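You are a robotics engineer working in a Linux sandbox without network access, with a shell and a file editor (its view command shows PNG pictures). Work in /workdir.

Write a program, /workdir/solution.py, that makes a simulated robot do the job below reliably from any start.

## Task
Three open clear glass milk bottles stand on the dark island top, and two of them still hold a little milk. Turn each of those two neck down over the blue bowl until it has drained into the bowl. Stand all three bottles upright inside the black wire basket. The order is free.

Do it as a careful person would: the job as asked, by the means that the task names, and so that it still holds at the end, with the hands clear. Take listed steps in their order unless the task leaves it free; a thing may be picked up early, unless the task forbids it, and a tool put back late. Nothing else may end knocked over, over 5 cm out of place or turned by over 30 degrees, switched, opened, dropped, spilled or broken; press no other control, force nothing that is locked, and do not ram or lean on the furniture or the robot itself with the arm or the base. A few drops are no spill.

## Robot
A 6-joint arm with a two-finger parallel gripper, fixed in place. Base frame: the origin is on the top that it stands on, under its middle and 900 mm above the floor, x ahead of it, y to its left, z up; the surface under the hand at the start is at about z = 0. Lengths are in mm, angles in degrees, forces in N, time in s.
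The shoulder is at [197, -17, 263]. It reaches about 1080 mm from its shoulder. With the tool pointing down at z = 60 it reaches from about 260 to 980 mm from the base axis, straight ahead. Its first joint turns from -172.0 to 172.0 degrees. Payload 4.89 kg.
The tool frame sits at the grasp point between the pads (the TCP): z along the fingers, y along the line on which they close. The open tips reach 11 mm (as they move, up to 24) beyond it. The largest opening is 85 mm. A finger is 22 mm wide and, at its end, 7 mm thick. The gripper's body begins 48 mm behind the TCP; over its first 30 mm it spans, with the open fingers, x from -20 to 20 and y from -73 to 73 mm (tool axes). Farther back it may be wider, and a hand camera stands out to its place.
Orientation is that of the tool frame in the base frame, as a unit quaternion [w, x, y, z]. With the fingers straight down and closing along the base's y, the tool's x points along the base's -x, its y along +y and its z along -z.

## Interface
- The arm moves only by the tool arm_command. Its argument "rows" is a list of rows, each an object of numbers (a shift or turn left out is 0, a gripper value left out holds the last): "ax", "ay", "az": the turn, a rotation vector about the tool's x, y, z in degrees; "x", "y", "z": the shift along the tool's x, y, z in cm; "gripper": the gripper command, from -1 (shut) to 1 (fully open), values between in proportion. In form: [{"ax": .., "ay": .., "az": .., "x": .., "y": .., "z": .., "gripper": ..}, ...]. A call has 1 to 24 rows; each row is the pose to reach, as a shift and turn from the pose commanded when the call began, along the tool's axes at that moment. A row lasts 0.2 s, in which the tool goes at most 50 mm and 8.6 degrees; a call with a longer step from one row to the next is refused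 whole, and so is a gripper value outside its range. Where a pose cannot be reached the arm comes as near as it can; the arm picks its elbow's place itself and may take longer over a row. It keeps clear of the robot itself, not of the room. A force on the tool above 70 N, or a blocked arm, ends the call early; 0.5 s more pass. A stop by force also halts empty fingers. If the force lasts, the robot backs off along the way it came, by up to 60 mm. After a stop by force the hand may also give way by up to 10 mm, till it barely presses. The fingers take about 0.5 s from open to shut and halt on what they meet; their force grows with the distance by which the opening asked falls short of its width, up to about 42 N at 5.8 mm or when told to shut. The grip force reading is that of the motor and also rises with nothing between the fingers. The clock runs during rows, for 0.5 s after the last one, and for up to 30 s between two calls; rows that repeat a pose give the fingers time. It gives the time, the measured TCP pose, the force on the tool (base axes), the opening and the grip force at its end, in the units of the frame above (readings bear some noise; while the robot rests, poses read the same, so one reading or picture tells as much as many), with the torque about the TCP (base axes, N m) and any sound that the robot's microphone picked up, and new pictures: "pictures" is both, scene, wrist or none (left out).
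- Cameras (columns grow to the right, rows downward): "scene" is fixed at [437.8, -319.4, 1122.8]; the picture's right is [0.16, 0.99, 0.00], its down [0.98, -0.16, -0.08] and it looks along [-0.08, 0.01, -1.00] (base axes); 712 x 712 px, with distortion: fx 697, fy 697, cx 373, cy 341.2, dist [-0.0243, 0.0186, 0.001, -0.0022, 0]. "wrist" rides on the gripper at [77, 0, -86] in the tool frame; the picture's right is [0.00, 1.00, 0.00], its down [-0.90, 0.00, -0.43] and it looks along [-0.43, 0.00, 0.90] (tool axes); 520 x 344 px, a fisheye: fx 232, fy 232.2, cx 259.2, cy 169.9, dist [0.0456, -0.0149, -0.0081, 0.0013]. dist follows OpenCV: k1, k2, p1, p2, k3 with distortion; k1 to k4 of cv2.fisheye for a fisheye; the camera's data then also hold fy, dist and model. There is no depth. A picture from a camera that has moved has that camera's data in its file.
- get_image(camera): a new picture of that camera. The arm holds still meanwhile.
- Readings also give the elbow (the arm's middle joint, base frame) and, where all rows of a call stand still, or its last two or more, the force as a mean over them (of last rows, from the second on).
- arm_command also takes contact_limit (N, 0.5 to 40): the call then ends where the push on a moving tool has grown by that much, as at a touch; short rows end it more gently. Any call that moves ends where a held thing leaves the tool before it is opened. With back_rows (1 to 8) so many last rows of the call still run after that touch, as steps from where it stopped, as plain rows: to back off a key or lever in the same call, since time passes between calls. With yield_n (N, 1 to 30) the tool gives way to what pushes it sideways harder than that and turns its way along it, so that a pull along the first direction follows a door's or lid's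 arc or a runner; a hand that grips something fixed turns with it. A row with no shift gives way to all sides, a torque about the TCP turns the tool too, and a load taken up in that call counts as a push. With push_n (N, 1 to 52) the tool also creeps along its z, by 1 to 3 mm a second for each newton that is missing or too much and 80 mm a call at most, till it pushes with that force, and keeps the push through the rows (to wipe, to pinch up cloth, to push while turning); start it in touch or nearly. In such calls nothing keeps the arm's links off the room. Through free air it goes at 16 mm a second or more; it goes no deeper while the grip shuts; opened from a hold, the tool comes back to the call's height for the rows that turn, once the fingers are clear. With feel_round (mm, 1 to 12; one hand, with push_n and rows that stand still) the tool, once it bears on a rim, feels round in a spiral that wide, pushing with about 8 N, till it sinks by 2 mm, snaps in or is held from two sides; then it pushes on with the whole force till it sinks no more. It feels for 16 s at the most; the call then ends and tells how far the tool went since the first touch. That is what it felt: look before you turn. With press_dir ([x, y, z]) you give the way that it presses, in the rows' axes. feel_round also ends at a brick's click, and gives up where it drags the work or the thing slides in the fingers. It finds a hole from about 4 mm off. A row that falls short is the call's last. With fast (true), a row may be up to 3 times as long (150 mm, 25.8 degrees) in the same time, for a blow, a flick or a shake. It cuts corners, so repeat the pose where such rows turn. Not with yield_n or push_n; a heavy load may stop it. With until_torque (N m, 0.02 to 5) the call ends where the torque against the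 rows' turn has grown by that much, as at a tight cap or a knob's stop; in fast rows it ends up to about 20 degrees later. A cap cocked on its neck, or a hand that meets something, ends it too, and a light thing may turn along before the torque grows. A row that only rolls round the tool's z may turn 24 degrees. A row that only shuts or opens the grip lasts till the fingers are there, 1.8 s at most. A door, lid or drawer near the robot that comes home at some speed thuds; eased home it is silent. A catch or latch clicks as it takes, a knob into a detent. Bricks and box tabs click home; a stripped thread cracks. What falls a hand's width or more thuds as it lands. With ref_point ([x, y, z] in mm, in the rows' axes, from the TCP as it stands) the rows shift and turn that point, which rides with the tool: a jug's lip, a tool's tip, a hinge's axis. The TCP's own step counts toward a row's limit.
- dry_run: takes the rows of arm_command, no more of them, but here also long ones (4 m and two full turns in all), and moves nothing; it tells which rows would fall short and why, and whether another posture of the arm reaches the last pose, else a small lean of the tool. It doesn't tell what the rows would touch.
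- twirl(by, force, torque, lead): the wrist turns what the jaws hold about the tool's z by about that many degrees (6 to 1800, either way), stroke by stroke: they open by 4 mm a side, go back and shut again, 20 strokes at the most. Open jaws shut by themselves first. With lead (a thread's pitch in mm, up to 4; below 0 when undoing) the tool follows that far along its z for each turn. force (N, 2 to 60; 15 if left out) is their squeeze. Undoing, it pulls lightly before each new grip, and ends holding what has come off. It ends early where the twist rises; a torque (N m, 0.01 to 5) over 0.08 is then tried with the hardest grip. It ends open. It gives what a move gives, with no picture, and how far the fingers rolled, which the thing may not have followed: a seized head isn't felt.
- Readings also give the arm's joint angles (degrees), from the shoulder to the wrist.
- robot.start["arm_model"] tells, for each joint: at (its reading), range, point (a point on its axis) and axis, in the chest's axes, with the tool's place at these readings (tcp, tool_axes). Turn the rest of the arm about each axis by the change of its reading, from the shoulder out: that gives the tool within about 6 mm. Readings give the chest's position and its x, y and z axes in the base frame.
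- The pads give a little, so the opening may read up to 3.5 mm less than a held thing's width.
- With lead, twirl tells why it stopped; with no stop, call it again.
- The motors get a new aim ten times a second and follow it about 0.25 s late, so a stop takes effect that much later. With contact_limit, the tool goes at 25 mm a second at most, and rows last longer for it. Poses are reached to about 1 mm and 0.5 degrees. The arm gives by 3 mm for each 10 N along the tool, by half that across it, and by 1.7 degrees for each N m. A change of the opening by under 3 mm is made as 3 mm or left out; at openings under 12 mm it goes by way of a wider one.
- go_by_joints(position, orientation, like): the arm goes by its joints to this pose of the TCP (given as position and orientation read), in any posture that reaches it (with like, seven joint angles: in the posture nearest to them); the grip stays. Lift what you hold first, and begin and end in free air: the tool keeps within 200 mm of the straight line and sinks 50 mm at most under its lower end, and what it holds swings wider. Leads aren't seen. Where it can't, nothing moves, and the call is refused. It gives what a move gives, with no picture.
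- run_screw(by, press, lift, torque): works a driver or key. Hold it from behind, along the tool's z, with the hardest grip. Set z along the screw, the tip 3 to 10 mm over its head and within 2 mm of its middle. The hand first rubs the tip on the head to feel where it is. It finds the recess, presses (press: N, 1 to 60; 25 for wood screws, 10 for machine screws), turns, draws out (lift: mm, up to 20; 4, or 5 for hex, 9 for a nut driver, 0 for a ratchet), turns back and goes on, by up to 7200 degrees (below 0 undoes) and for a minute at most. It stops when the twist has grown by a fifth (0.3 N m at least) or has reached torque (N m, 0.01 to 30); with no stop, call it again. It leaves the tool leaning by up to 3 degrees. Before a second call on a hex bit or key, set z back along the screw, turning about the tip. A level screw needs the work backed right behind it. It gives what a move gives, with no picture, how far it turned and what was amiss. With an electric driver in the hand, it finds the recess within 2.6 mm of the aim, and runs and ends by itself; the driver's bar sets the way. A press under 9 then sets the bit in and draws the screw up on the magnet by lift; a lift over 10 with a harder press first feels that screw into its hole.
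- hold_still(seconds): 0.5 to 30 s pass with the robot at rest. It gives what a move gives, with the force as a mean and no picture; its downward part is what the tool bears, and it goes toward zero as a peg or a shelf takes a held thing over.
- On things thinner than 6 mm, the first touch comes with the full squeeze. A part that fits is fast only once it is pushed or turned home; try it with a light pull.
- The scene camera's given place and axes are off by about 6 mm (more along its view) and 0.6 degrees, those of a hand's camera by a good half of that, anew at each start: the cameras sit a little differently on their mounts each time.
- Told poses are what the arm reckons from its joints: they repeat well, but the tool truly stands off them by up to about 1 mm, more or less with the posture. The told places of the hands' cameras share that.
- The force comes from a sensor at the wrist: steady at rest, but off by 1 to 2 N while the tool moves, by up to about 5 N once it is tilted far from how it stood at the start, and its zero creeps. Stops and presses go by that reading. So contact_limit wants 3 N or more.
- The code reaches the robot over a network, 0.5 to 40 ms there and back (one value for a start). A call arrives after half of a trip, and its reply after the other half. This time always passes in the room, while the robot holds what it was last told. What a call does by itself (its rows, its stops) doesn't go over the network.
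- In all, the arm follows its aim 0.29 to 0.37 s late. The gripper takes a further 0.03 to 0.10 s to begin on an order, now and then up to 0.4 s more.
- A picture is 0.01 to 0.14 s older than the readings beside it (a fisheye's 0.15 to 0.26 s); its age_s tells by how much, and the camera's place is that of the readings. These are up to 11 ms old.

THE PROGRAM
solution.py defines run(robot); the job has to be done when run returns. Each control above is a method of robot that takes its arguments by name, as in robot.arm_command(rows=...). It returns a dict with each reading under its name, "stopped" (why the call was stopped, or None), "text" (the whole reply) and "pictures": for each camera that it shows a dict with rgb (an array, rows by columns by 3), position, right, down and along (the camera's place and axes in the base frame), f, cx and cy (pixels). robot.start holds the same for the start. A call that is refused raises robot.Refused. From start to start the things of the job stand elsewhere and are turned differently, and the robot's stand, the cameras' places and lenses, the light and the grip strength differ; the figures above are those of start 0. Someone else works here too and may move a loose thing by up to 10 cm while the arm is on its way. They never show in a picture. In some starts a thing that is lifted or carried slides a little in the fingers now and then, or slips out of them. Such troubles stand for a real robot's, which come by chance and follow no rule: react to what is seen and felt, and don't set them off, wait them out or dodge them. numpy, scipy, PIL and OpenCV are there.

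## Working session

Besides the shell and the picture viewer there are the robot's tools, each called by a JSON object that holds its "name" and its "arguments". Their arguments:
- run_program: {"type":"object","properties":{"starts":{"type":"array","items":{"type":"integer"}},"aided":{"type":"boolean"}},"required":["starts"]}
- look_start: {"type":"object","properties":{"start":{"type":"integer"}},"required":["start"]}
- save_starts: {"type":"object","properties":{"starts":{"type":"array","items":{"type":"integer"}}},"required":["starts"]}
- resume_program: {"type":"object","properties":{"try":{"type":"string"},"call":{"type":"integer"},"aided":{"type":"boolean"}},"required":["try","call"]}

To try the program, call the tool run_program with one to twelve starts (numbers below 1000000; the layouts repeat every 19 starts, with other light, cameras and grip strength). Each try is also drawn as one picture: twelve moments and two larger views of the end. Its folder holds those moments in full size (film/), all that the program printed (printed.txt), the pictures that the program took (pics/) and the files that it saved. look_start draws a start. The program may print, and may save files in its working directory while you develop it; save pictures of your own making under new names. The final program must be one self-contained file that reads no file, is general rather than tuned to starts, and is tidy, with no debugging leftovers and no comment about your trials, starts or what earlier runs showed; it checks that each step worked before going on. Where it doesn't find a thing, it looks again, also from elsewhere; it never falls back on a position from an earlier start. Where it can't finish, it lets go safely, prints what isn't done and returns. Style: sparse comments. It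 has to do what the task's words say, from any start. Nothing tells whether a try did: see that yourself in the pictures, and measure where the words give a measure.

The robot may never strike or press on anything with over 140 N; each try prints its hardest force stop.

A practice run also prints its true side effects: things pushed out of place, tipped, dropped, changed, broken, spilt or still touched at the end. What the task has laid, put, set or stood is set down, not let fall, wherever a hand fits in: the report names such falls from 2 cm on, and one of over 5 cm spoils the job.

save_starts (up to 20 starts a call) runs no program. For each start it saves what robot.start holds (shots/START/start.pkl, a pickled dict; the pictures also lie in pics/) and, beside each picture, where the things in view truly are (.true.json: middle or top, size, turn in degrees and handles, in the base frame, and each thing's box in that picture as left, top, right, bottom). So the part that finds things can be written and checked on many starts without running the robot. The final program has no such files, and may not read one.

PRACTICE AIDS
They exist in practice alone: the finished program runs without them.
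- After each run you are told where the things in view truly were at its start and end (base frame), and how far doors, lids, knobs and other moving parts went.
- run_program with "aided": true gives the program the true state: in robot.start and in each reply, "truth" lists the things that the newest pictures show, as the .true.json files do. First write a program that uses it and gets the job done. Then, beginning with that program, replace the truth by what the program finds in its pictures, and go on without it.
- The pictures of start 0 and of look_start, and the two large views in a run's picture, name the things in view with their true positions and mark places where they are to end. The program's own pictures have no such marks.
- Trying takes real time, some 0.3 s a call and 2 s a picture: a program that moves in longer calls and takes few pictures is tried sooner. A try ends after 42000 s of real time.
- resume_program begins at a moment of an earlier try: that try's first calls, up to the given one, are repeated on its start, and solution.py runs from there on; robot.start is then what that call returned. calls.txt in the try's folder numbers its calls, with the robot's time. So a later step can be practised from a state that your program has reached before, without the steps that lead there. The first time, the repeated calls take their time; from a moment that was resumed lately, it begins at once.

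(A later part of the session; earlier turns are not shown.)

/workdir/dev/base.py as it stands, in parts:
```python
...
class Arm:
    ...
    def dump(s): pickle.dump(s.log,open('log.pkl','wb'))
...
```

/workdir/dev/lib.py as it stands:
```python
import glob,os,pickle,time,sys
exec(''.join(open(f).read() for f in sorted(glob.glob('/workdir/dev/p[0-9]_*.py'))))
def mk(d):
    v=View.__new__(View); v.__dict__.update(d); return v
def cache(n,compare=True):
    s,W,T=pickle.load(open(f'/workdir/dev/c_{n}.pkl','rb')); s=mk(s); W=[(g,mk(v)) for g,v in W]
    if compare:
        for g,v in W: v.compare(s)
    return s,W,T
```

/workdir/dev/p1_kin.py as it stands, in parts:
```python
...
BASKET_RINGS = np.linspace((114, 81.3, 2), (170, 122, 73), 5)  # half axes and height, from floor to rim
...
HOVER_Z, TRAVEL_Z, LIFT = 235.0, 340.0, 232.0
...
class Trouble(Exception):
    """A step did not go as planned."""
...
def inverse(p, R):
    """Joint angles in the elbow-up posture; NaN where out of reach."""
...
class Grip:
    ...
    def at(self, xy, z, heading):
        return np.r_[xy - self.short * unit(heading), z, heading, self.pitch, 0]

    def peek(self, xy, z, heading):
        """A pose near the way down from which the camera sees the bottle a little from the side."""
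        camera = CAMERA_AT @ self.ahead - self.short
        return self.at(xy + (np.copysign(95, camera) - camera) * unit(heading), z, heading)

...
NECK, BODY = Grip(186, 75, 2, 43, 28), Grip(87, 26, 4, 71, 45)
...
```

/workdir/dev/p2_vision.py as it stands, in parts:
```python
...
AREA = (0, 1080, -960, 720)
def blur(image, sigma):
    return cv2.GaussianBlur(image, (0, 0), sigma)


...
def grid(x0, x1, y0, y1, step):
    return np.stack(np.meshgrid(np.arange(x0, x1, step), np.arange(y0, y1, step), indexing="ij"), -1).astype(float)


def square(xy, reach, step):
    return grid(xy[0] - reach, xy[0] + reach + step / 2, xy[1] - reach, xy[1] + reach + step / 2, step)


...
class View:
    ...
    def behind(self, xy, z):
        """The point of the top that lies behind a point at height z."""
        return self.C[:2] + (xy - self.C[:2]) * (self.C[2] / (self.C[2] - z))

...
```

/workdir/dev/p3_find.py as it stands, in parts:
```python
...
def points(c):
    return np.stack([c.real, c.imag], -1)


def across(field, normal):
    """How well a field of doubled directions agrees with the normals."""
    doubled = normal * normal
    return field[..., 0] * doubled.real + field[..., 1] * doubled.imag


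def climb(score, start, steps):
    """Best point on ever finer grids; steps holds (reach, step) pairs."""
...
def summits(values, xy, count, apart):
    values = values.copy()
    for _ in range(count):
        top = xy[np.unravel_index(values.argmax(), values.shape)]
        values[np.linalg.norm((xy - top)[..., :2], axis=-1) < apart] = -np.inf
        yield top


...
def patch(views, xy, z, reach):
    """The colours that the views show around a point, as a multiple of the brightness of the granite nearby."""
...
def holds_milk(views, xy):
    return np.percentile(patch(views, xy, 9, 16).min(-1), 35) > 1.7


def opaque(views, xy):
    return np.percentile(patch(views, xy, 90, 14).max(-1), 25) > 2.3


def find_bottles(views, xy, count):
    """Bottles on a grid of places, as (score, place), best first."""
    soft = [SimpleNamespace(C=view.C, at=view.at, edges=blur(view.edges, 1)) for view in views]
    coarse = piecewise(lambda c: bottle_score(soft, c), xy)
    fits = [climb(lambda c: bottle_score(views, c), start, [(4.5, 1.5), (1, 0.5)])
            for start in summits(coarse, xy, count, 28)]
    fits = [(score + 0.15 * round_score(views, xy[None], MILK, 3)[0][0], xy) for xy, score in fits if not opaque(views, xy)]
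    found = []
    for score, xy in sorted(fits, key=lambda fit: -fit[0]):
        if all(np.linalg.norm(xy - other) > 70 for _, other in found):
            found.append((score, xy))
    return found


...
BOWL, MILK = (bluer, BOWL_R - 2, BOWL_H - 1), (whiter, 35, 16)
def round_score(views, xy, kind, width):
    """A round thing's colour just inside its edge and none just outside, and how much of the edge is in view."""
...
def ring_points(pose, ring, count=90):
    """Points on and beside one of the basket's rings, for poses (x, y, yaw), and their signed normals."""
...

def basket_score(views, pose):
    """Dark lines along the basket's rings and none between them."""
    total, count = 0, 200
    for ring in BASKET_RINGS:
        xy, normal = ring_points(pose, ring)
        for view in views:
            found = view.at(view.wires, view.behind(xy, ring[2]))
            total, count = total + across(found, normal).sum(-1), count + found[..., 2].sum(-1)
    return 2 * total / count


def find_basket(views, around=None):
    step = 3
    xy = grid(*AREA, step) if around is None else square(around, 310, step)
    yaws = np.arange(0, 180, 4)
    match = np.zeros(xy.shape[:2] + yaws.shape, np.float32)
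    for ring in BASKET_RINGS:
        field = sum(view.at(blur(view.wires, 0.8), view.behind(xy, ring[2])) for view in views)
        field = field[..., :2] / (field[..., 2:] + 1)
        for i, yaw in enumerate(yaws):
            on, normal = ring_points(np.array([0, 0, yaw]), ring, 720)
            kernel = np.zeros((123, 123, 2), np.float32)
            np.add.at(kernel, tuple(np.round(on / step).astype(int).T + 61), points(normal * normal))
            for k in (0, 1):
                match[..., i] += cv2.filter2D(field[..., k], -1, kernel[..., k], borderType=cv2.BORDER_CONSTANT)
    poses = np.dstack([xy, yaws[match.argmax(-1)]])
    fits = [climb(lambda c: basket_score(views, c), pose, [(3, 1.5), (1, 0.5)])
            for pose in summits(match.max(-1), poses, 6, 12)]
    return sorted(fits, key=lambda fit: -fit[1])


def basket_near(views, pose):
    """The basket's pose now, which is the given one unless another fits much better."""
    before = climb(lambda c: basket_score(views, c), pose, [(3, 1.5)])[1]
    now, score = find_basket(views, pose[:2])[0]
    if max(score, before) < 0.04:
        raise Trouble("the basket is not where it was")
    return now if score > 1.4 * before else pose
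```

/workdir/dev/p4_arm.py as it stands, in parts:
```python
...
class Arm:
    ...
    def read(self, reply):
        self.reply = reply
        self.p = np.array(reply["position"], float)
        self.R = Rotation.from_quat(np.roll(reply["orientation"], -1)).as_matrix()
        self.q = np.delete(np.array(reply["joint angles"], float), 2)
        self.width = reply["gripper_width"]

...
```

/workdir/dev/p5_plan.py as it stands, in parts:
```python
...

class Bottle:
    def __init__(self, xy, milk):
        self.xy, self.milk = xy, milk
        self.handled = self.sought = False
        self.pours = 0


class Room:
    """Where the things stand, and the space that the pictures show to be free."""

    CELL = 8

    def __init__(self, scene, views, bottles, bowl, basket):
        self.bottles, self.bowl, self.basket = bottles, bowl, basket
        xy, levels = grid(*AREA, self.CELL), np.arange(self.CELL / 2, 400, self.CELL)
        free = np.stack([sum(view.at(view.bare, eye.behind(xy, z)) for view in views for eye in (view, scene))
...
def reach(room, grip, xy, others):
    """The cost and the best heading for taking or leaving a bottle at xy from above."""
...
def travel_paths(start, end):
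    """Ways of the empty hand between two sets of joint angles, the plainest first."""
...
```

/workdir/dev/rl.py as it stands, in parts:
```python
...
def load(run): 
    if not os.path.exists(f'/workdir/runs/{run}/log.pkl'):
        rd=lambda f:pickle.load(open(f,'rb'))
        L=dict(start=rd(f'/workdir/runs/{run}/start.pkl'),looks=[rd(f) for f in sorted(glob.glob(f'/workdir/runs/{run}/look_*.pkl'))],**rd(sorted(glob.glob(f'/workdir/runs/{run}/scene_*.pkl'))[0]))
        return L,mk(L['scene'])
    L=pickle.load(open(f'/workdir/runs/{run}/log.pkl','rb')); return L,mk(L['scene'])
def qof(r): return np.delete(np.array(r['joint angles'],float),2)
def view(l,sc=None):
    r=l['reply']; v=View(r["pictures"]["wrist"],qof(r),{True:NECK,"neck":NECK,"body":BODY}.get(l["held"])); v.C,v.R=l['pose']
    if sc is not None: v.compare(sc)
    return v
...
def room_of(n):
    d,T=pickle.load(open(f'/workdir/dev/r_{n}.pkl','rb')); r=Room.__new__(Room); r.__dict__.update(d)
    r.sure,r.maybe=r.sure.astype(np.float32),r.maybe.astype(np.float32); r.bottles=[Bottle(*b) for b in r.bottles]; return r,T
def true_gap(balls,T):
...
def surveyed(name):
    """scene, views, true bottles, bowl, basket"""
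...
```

```bash
cd /workdir/dev; cat > t32.py <<'E'
from rl import *
np.set_printoptions(precision=3)
for name in ['35','37','27','29','36']:
    s,V,B,bowl,bk=surveyed(name)
    print(name,[(f[0],round(f[1],3)) for f in find_basket(V)[:4]])
    s,W,T=cache(int(name)); V=[v for g,v in W if g in('survey','basket')]
    print('  with',len(V),[(f[0],round(f[1],3)) for f in find_basket(V)[:4]],flush=True)
E
cat > t33.py <<'E'
from rl import *
for run in sys.argv[1:]:
    L,sc=load(run); ref=None; out=[]
    for i,l in enumerate(L['looks']):
        if l['tag']=='basket_stays':
            sc.rgb,sc.mask=np.float32(ref[0]),np.float32(ref[1]); v=view(l,sc); p=l['room']['basket']
            before=climb(lambda c:basket_score([v],c),p,[(3,1.5)])[1]
            F=find_basket([v],p[:2]); o=[f for f in F if np.linalg.norm(f[0][:2]-p[:2])>8]
            out.append('%.2f@%d'%(o[0][1]/before,np.linalg.norm(o[0][0][:2]-p[:2])))
        if l.get('ref'): ref=l['ref']
    print(run,*out,flush=True)
E
(python t32.py > o1.txt 2>&1 & python t33.py $(cd ../runs; ls -d 016_*) 015_start{2,4,6,8} > o2.txt 2>&1; wait); sed 's/array//g; s/  */ /g' o1.txt o2.txt
```

```text
35 [(([ 802.5, -342.5, 45. ]), 0.096), (([159., 456., 80.]), 0.093), (([153., 438., 60.]), 0.071), (([ 792., -354., 56.]), 0.053)]
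 with 13 [(([ 802., -343., 45.]), 0.101), (([159., 456., 80.]), 0.093), (([153., 438., 60.]), 0.071), (([ 792., -354., 56.]), 0.051)]
37 [(([ 713.5, -445.5, 39. ]), 0.12), (([160.5, 454.5, 75. ]), 0.102), (([154.5, 440. , 60.5]), 0.092), (([162., 466., 88.]), 0.086)]
 with 13 [(([ 713. , -445.5, 39.5]), 0.124), (([160.5, 454.5, 75. ]), 0.102), (([154.5, 440. , 60.5]), 0.092), (([162., 466., 88.]), 0.086)]
27 [(([ 447.5, -659. , 2. ]), 0.132), (([ 619.5, -945.5, 110. ]), 0.094), (([ 636.5, -936.5, 126.5]), 0.083), (([ 647.5, -926.5, 140.5]), 0.068)]
 with 13 [(([ 447. , -659. , 2.5]), 0.141), (([ 619.5, -945.5, 110. ]), 0.093), (([ 636.5, -936.5, 126.5]), 0.081), (([ 459.5, -658.5, 171. ]), 0.065)]
29 [(([ 324. , -561.5, -1.5]), 0.137), (([417. , 452.5, 15.5]), 0.097), (([ 312.5, -562. , 170. ]), 0.054), (([ 336.5, -560.5, 9.5]), 0.051)]
 with 13 [(([ 324. , -561.5, -1.5]), 0.142), (([417. , 452.5, 15.5]), 0.097), (([ 335.5, -561. , 9.5]), 0.049), (([ 312., -562., 170.]), 0.048)]
36 [(([ 325.5, -661.5, -0.5]), 0.096), (([ 305. , -663. , 14.5]), 0.055), (([ 350.5, -665. , 162.5]), 0.047), (([597.5, 168. , 24.5]), 0.047)]
 with 13 [(([ 325. , -661.5, 0. ]), 0.103), (([ 305. , -663.5, 14.5]), 0.056), (([ 341., -662., 167.]), 0.054), (([ 350., -665., 163.]), 0.051)]
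016_start0 0.80@12 0.64@18 0.81@17 0.76@30 0.66@27 0.73@17
016_start1 0.54@16 0.64@17 0.80@19 0.73@10 0.70@110 0.70@15
016_start10 0.58@14 0.60@16 0.68@22 0.65@28 0.60@15 0.77@14
016_start11 0.75@15 0.60@15 0.96@16 0.62@10 0.84@13 0.64@23
016_start3 0.60@20 0.63@10 0.82@15 0.69@13 0.73@22 0.75@22
016_start5 0.67@13 0.55@15 0.78@41 0.63@22 0.97@23 0.81@32
016_start7 0.81@15 0.69@16 0.88@15 0.73@32 0.86@19 0.77@22
016_start9 0.66@23 0.72@12 1.01@159 0.81@11 0.80@14 0.93@21
015_start2 0.65@9 0.66@10 0.64@31 0.57@33 0.71@15 0.71@12
015_start4 0.63@12 0.62@29 0.97@20 0.77@19 0.82@25 0.62@17
015_start6 0.90@30 0.85@17 1.04@20 0.71@10 0.82@24 0.94@20
015_start8 0.51@20 0.57@21 0.63@13 0.72@16 0.79@31 0.69@25
```

```bash
cd /workdir/dev; cat > t34.py <<'E'
from rl import *
import lib
def parts(views,pose):
    T=np.zeros((5,180)); C=np.zeros((5,180))
    for k,ring in enumerate(BASKET_RINGS):
        xy,normal=ring_points(pose,ring)
        for view in views:
            found=view.at(view.wires,view.behind(xy,ring[2])); T[k]+=across(found,normal); C[k]+=found[...,2]
    return T,C
def cands(V,around):
    src=open('p3_find.py').read(); a=src.index('def find_basket'); b=src.index('def basket_near')
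    exec(src[a:b].replace('poses, 6, 12','poses, 16, 12').replace('def find_basket','def fb'),lib.__dict__)
    return [(p,*parts(V,p)) for p,s in lib.fb(V,around)]
out=[]
if sys.argv[1]=='s':
    for name in [str(n) for n in range(19,38)]+sorted(os.path.basename(p) for p in glob.glob('../runs/016_*')):
        s,V,B,bowl,bk=surveyed(name); out.append((name,bk[0],cands(V,None)))
else:
  for run in sys.argv[2:]:
    L,sc=load(run); ref=None
    for i,l in enumerate(L['looks']):
        if l['tag']=='basket_stays':
            sc.rgb,sc.mask=np.float32(ref[0]),np.float32(ref[1]); v=view(l,sc); p=l['room']['basket']
            b=climb(lambda c:basket_score([v],c),p,[(3,1.5)])[0]
            out.append((f'{run}:{i}',p,[(b,*parts([v],b))]+cands([v],p[:2])))
        if l.get('ref'): ref=l['ref']
pickle.dump(out,open(f'bk_{sys.argv[1]}.pkl','wb'))
E
(python t34.py s > o1.txt 2>&1 & python t34.py c $(cd ../runs; ls -d 016_*) 015_start{2,4,6,8} > o2.txt 2>&1; wait); cat o1.txt o2.txt
cat > t35.py <<'E'
import pickle,numpy as np
def sect(T,C,n,reg): 
    T=(T[:,:90]+T[:,90:]).sum(0).reshape(n,-1).sum(1); C=(C[:,:90]+C[:,90:]).sum(0).reshape(n,-1).sum(1); return 2*T/(C+reg/n)
def rings(T,C,reg): return 2*T.sum(1)/(C.sum(1)+reg/5)
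F={'mean':lambda T,C:2*T.sum()/(C.sum()+200),
 'med9':lambda T,C:np.median(sect(T,C,9,200)),
 'med6':lambda T,C:np.median(sect(T,C,6,200)),
 'low6of9':lambda T,C:np.sort(sect(T,C,9,200))[:6].mean(),
 'low12of18':lambda T,C:np.sort(sect(T,C,18,200))[:12].mean(),
 'mean9':lambda T,C:sect(T,C,9,200).mean(),
 'mean-std':lambda T,C:sect(T,C,9,200).mean()-.5*sect(T,C,9,200).std(),
 'ringmed':lambda T,C:np.median(rings(T,C,200)),
 'ringlow3':lambda T,C:np.sort(rings(T,C,200))[:3].mean(),
 'ringlow4':lambda T,C:np.sort(rings(T,C,200))[:4].mean(),
 'reg1000':lambda T,C:2*T.sum()/(C.sum()+1000),
 'both':lambda T,C:np.sort(rings(T,C,200))[:3].mean()+np.sort(sect(T,C,9,200))[:6].mean(),
}
for k in 'sc':
    D=pickle.load(open(f'bk_{k}.pkl','rb'))
    for n,f in F.items():
        r=np.array([(max(f(T,C) for p,T,C in cs if np.linalg.norm(p[:2]-t[:2])<6),max(f(T,C) for p,T,C in cs if np.linalg.norm(p[:2]-t[:2])>10)) for _,t,cs in D])
        print(k,n,'true min %.3f mean %.3f false max %.3f mean %.3f'%(r[:,0].min(),r[:,0].mean(),r[:,1].max(),r[:,1].mean()),'ratio',np.sort(r[:,1]/r[:,0])[-5:].round(2),'mean %.2f'%(r[:,1]/r[:,0]).mean())
E
python t35.py
```

```text
s mean true min 0.075 mean 0.129 false max 0.120 mean 0.074 ratio [0.81 0.84 0.86 0.86 0.97] mean 0.59
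s med9 true min 0.075 mean 0.132 false max 0.074 mean 0.047 ratio [0.43 0.43 0.52 0.53 0.72] mean 0.37
s med6 true min 0.080 mean 0.130 false max 0.083 mean 0.048 ratio [0.47 0.48 0.52 0.56 0.65] mean 0.38
s low6of9 true min 0.056 mean 0.108 false max 0.037 mean 0.026 ratio [0.31 0.32 0.38 0.4  0.45] mean 0.25
s low12of18 true min 0.054 mean 0.102 false max 0.031 mean 0.020 ratio [0.29 0.31 0.31 0.36 0.47] mean 0.21
s mean9 true min 0.073 mean 0.129 false max 0.086 mean 0.059 ratio [0.55 0.55 0.62 0.63 0.66] mean 0.47
s mean-std true min 0.059 mean 0.110 false max 0.042 mean 0.029 ratio [0.36 0.37 0.39 0.4  0.51] mean 0.27
s ringmed true min 0.074 mean 0.134 false max 0.109 mean 0.066 ratio [0.7  0.73 0.74 0.77 0.85] mean 0.51
s ringlow3 true min 0.066 mean 0.109 false max 0.089 mean 0.052 ratio [0.64 0.64 0.65 0.66 0.69] mean 0.49
s ringlow4 true min 0.069 mean 0.119 false max 0.099 mean 0.058 ratio [0.67 0.68 0.68 0.69 0.71] mean 0.49
s reg1000 true min 0.061 mean 0.106 false max 0.069 mean 0.052 ratio [0.58 0.6  0.67 0.7  0.76] mean 0.50
s both true min 0.122 mean 0.217 false max 0.095 mean 0.070 ratio [0.39 0.41 0.44 0.45 0.57] mean 0.33
c mean true min 0.078 mean 0.127 false max 0.125 mean 0.087 ratio [0.93 0.93 0.95 0.95 0.98] mean 0.70
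c med9 true min 0.049 mean 0.128 false max 0.124 mean 0.084 ratio [1.27 1.29 1.42 1.5  1.6 ] mean 0.72
c med6 true min 0.070 mean 0.126 false max 0.127 mean 0.083 ratio [0.96 0.99 1.03 1.04 1.24] mean 0.68
c low6of9 true min 0.031 mean 0.079 false max 0.071 mean 0.050 ratio [1.04 1.26 1.52 1.55 1.67] mean 0.68
c low12of18 true min 0.030 mean 0.071 false max 0.064 mean 0.039 ratio [1.04 1.15 1.24 1.29 1.35] mean 0.61
c mean9 true min 0.077 mean 0.123 false max 0.122 mean 0.084 ratio [0.92 0.94 0.96 0.99 1.01] mean 0.70
c mean-std true min 0.041 mean 0.084 false max 0.078 mean 0.053 ratio [1.01 1.17 1.22 1.29 1.37] mean 0.67
c ringmed true min 0.081 mean 0.131 false max 0.141 mean 0.095 ratio [1.08 1.09 1.12 1.15 1.32] mean 0.75
c ringlow3 true min 0.045 mean 0.097 false max 0.106 mean 0.068 ratio [1.01 1.04 1.15 1.18 1.56] mean 0.73
c ringlow4 true min 0.067 mean 0.111 false max 0.116 mean 0.076 ratio [0.98 1.   1.02 1.03 1.05] mean 0.70
c reg1000 true min 0.045 mean 0.072 false max 0.070 mean 0.049 ratio [0.94 0.94 0.94 0.95 0.98] mean 0.70
c both true min 0.085 mean 0.175 false max 0.173 mean 0.111 ratio [1.04 1.1  1.15 1.25 1.27] mean 0.67
```

```bash
cd /workdir/dev; python - <<'E'
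s=open('p3_find.py').read()
a=s.index('def basket_score'); b=s.index('def find_basket')
s=s[:a]+'''def basket_score(views, pose, sectors=1):
    """Dark lines along the basket's rings and none between them, in each of some sectors."""
    total = count = 0
    for ring in BASKET_RINGS:
        xy, normal = ring_points(pose, ring)
        for view in views:
            found = view.at(view.wires, view.behind(xy, ring[2]))
            total, count = total + across(found, normal), count + found[..., 2]
    total, count = (a.reshape(pose.shape[:-1] + (2, sectors, -1)).sum((-3, -1)) for a in (total, count))
    return 2 * total / (count + 200 / sectors)


'''+s[b:]
a=s.index('def find_basket')
s=s[:a]+'''def basket_fits(views, xy, count):
    """The likeliest poses of the basket on a 3 mm grid of places, with their scores."""
    yaws = np.arange(0, 180, 4)
    match = np.zeros(xy.shape[:2] + yaws.shape, np.float32)
    for ring in BASKET_RINGS:
        field = sum(view.at(blur(view.wires, 0.8), view.behind(xy, ring[2])) for view in views)
        field = field[..., :2] / (field[..., 2:] + 1)
        for i, yaw in enumerate(yaws):
            on, normal = ring_points(np.array([0, 0, yaw]), ring, 720)
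            kernel = np.zeros((123, 123, 2), np.float32)
            np.add.at(kernel, tuple(np.round(on / 3).astype(int).T + 61), points(normal * normal))
            for k in (0, 1):
                match[..., i] += cv2.filter2D(field[..., k], -1, kernel[..., k], borderType=cv2.BORDER_CONSTANT)
    poses = np.dstack([xy, yaws[match.argmax(-1)]])
    return [climb(lambda c: basket_score(views, c), pose, [(3, 1.5), (1, 0.5)])
            for pose in summits(match.max(-1), poses, count, 12)]


def find_basket(views):
    """The pose whose rings show best all the way round, and how well."""
    return max(((pose, np.sort(basket_score(views, pose, 18))[:12].mean())
                for pose, _ in basket_fits(views, grid(*AREA, 3), 14)), key=lambda fit: fit[1])


def check_basket(views, pose):
    here = climb(lambda c: basket_score(views, c), pose, [(3, 1.5)])[1]
    elsewhere = max(score for now, score in basket_fits(views, square(pose, 310, 3), 5) if np.linalg.norm((now - pose)[:2]) > 8)
    if here < 0.04 or elsewhere > 1.3 * here:
        raise Trouble("the basket is not where it was")


'''
s=s.replace('''def opaque(views, xy):
    return np.percentile(patch(views, xy, 90, 14).max(-1), 25) > 2.3
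''','''def opacity(views, xy):
    return max(np.percentile(patch(views, xy, 90, 14).max(-1), 25) - 1.6, 0)
''')
s=s.replace('''    fits = [(score + 0.15 * round_score(views, xy[None], MILK, 3)[0][0], xy) for xy, score in fits if not opaque(views, xy)]
    found = []
    for score, xy in sorted(fits, key=lambda fit: -fit[0]):
        if all(np.linalg.norm(xy - other) > 70 for _, other in found):
            found.append((score, xy))
    return found
''','''    fits = [(score + 0.15 * round_score(views, xy[None], MILK, 3)[0][0] - 0.1 * opacity(views, xy), xy) for xy, score in fits]
    found = []
    for score, xy in sorted(fits, key=lambda fit: -fit[0]):
        milk = holds_milk(views, xy)
        if all(np.linalg.norm(xy - other.xy) > 70 for other in found) and milk + sum(other.milk for other in found) <= 2:
            found.append(Bottle(xy, milk, score))
    return found
''').replace('"""Bottles on a grid of places, as (score, place), best first."""','"""Likely bottles on a grid of places, best first; no more than two of them hold milk."""')
s=s.replace('''def find_bottles(''','''class Bottle:
    def __init__(self, xy, milk, score):
        self.xy, self.milk, self.score = xy, bool(milk), score
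        self.handled = self.sought = False
        self.pours = 0


def find_bottles(''')
open('p3_find.py','w').write(s)
s=open('p5_plan.py').read()
a=s.index('class Bottle'); b=s.index('class Room')
open('p5_plan.py','w').write(s[:a]+s[b:])
s=open('rl.py').read(); open('rl.py','w').write(s.replace('Bottle(*b)','Bottle(*b,1)'))
E
cat t15.py; cat > t36.py <<'E'
from t15 import *
L,sc=load('016_start1')
for i in (19,20,21,22,33,34): print(i,L['looks'][i]['tag'],qof(L['looks'][i]['reply']),L['looks'][i]['reply']['position'])
E
python t36.py; grep -n -B1 -A1 " 24[0-9]\.\| 25[01]\." ../runs/016_start1/calls.txt | cut -c1-200 | head -20
```

```text
from rl import *
def parts(path,hand=OPEN_HAND):
    q = inverse(*path); arm, hand = arm_balls(q), placed(hand, *path); outer = np.concatenate([arm[:, 19:], hand], 1)
    return in_range(q).all(), np.array([apart(hand, arm[:, :19]), apart(hand[:, 7:], arm[:, 19:35]), apart(hand[:, 5:7], arm[:, 19:35]) + 16, apart(outer, STAND[None]), apart(arm[:, 6:19], STAND[None, 3:]), apart(arm[:, 30:], arm[:, :12]),(outer[..., 2] - outer[..., 3]).min() - TALLEST])
if __name__=='__main__':
  for turn in (0,7,-6):
    Q=[inverse(*pose(camera_pose(AXIS[:2] + r * unit(angle + turn), 450, angle + turn + heading, 64.5))) for r,angle,heading in SURVEY]
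    for a,b in zip(Q,Q[1:]):
        p,R=forward(between([a,b])); c=path_cost((p[6:],R[6:]),OPEN_HAND)
        if c>20: print(turn,b,c,parts((p[6:],R[6:])))
  for run,i in (('015_start2',43),('015_start2',44),('015_start5',40),('015_start5',41)):
    L,sc=load(run); l=L['looks'][i]; print(run,l['tag'],qof(l['reply']))
    b=l['room']['basket'][:2]
    for c in look_poses(b,bearing(b)+AROUND): print(c,inverse(*pose(c)),path_cost(pose([c]),OPEN_HAND))
    P=[inverse(*pose(c)) for c in look_poses(b,bearing(b)+AROUND)]
    for a,b in zip(P,P[1:]):
        p,R=forward(between([a,b])); print(parts((p[6:],R[6:])))
19 pick [ 16.7  10.5 104.6  51.2  94.2  -2.2] [275.5, 185.8, 318.9]
20 drain [ 31.8  39.9 106.8  69.1  95.3  83.4] [233.5, 238.9, 111.9]
21 set_aside [42.  20.4 91.5 48.  85.8  2.3] [210.1, 339.5, 318.9]
22 look_over [ 52.   -0.5 103.6  78.4  96.7 -14.2] [203.2, 355.2, 338.8]
33 look_over [-84.5  34.9  56.9  66.4  94.4  -9.4] [234.2, -608.0, 338.6]
34 bottle_stays [  8.5 -41.  144.7  91.   82.6  29.6] [180.5, 184.9, 235.0]
77-77 239.8 s arm_command
78:78 242.8 s arm_command
79:79 243.9 s arm_command
80:80 247.0 s arm_command
81:81 248.9 s arm_command
82:82 249.9 s arm_command
83:83 250.8 s arm_command
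84-84 253.7 s arm_command
```

```bash
cd /workdir/dev; cat > t36.py <<'E'
from t15 import *
L,sc=load('016_start1')
s,V,B,bowl,bk=surveyed('016_start1'); r=L['looks'][21]['room']
room=Room(s,V,[Bottle(b[0],b[1],1) for b in L['looks'][17]['room']['bottles']],r['bowl'],r['basket'])
xy=np.array([223,168.5]); oth=[b[0] for b in r['bottles'] if not b[2]]
c,h=reach(room,BODY,xy,oth); a=inverse(*pose(BODY.at(xy,TRAVEL_Z,h)))
c2,h2=reach(room,NECK,xy,oth); b=inverse(*pose(NECK.peek(xy,TRAVEL_Z,h2)))
print(c,h,a,c2,h2,b)
for p,R in travel_paths(a,b): print(parts((p[6:],R[6:])),np.nanmax(np.abs(np.diff(inverse(p,R),axis=0))))
E
python t36.py
```

```text
18.64105728149414 221.95052149970132 [ 26.9   3.9 108.8  49.5 103.5  -6.7] 14.632791249907166 157.95052149970132 [  8.1 -42.4 129.5  74.1  82.5  29.3]
(True, array([ 61.6, 109.3,  89. ,  32.3,  -8.7, 187.8,  35.7])) 1.158766202439746
(True, array([ 61.6, 109.3,  89. ,  31.7,  -9.5, 187.8,  38.3])) 1.3667684549669965
(True, array([ 61.6, 109.3,  89. ,  32.3,  -8.8, 187.8,  38.3])) 1.8230805818816407
(True, array([ 61.6, 109.6,  87.5,  45.9,   4.3, 187.8,  34.8])) 1.4358117657272036
(True, array([ 61.6, 109.6,  87.5,  46. ,   4.3, 187.8,  38.3])) 1.6562325077850062
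(True, array([ 61.6, 109.6,  87.5,  46.1,   4.5, 187.8,  38.3])) 2.011914830058373
(True, array([ 61.6, 106.4,  86.8,  54.2,  13.2, 187.8,  37.6])) 1.4358117657271858
(True, array([ 61.6, 106.4,  86.8,  54.1,  13.2, 187.8,  38.3])) 1.5588549209889209
(True, array([ 61.6, 106.4,  86.8,  54.1,  13.2, 187.8,  38.3])) 1.797384230520052
```

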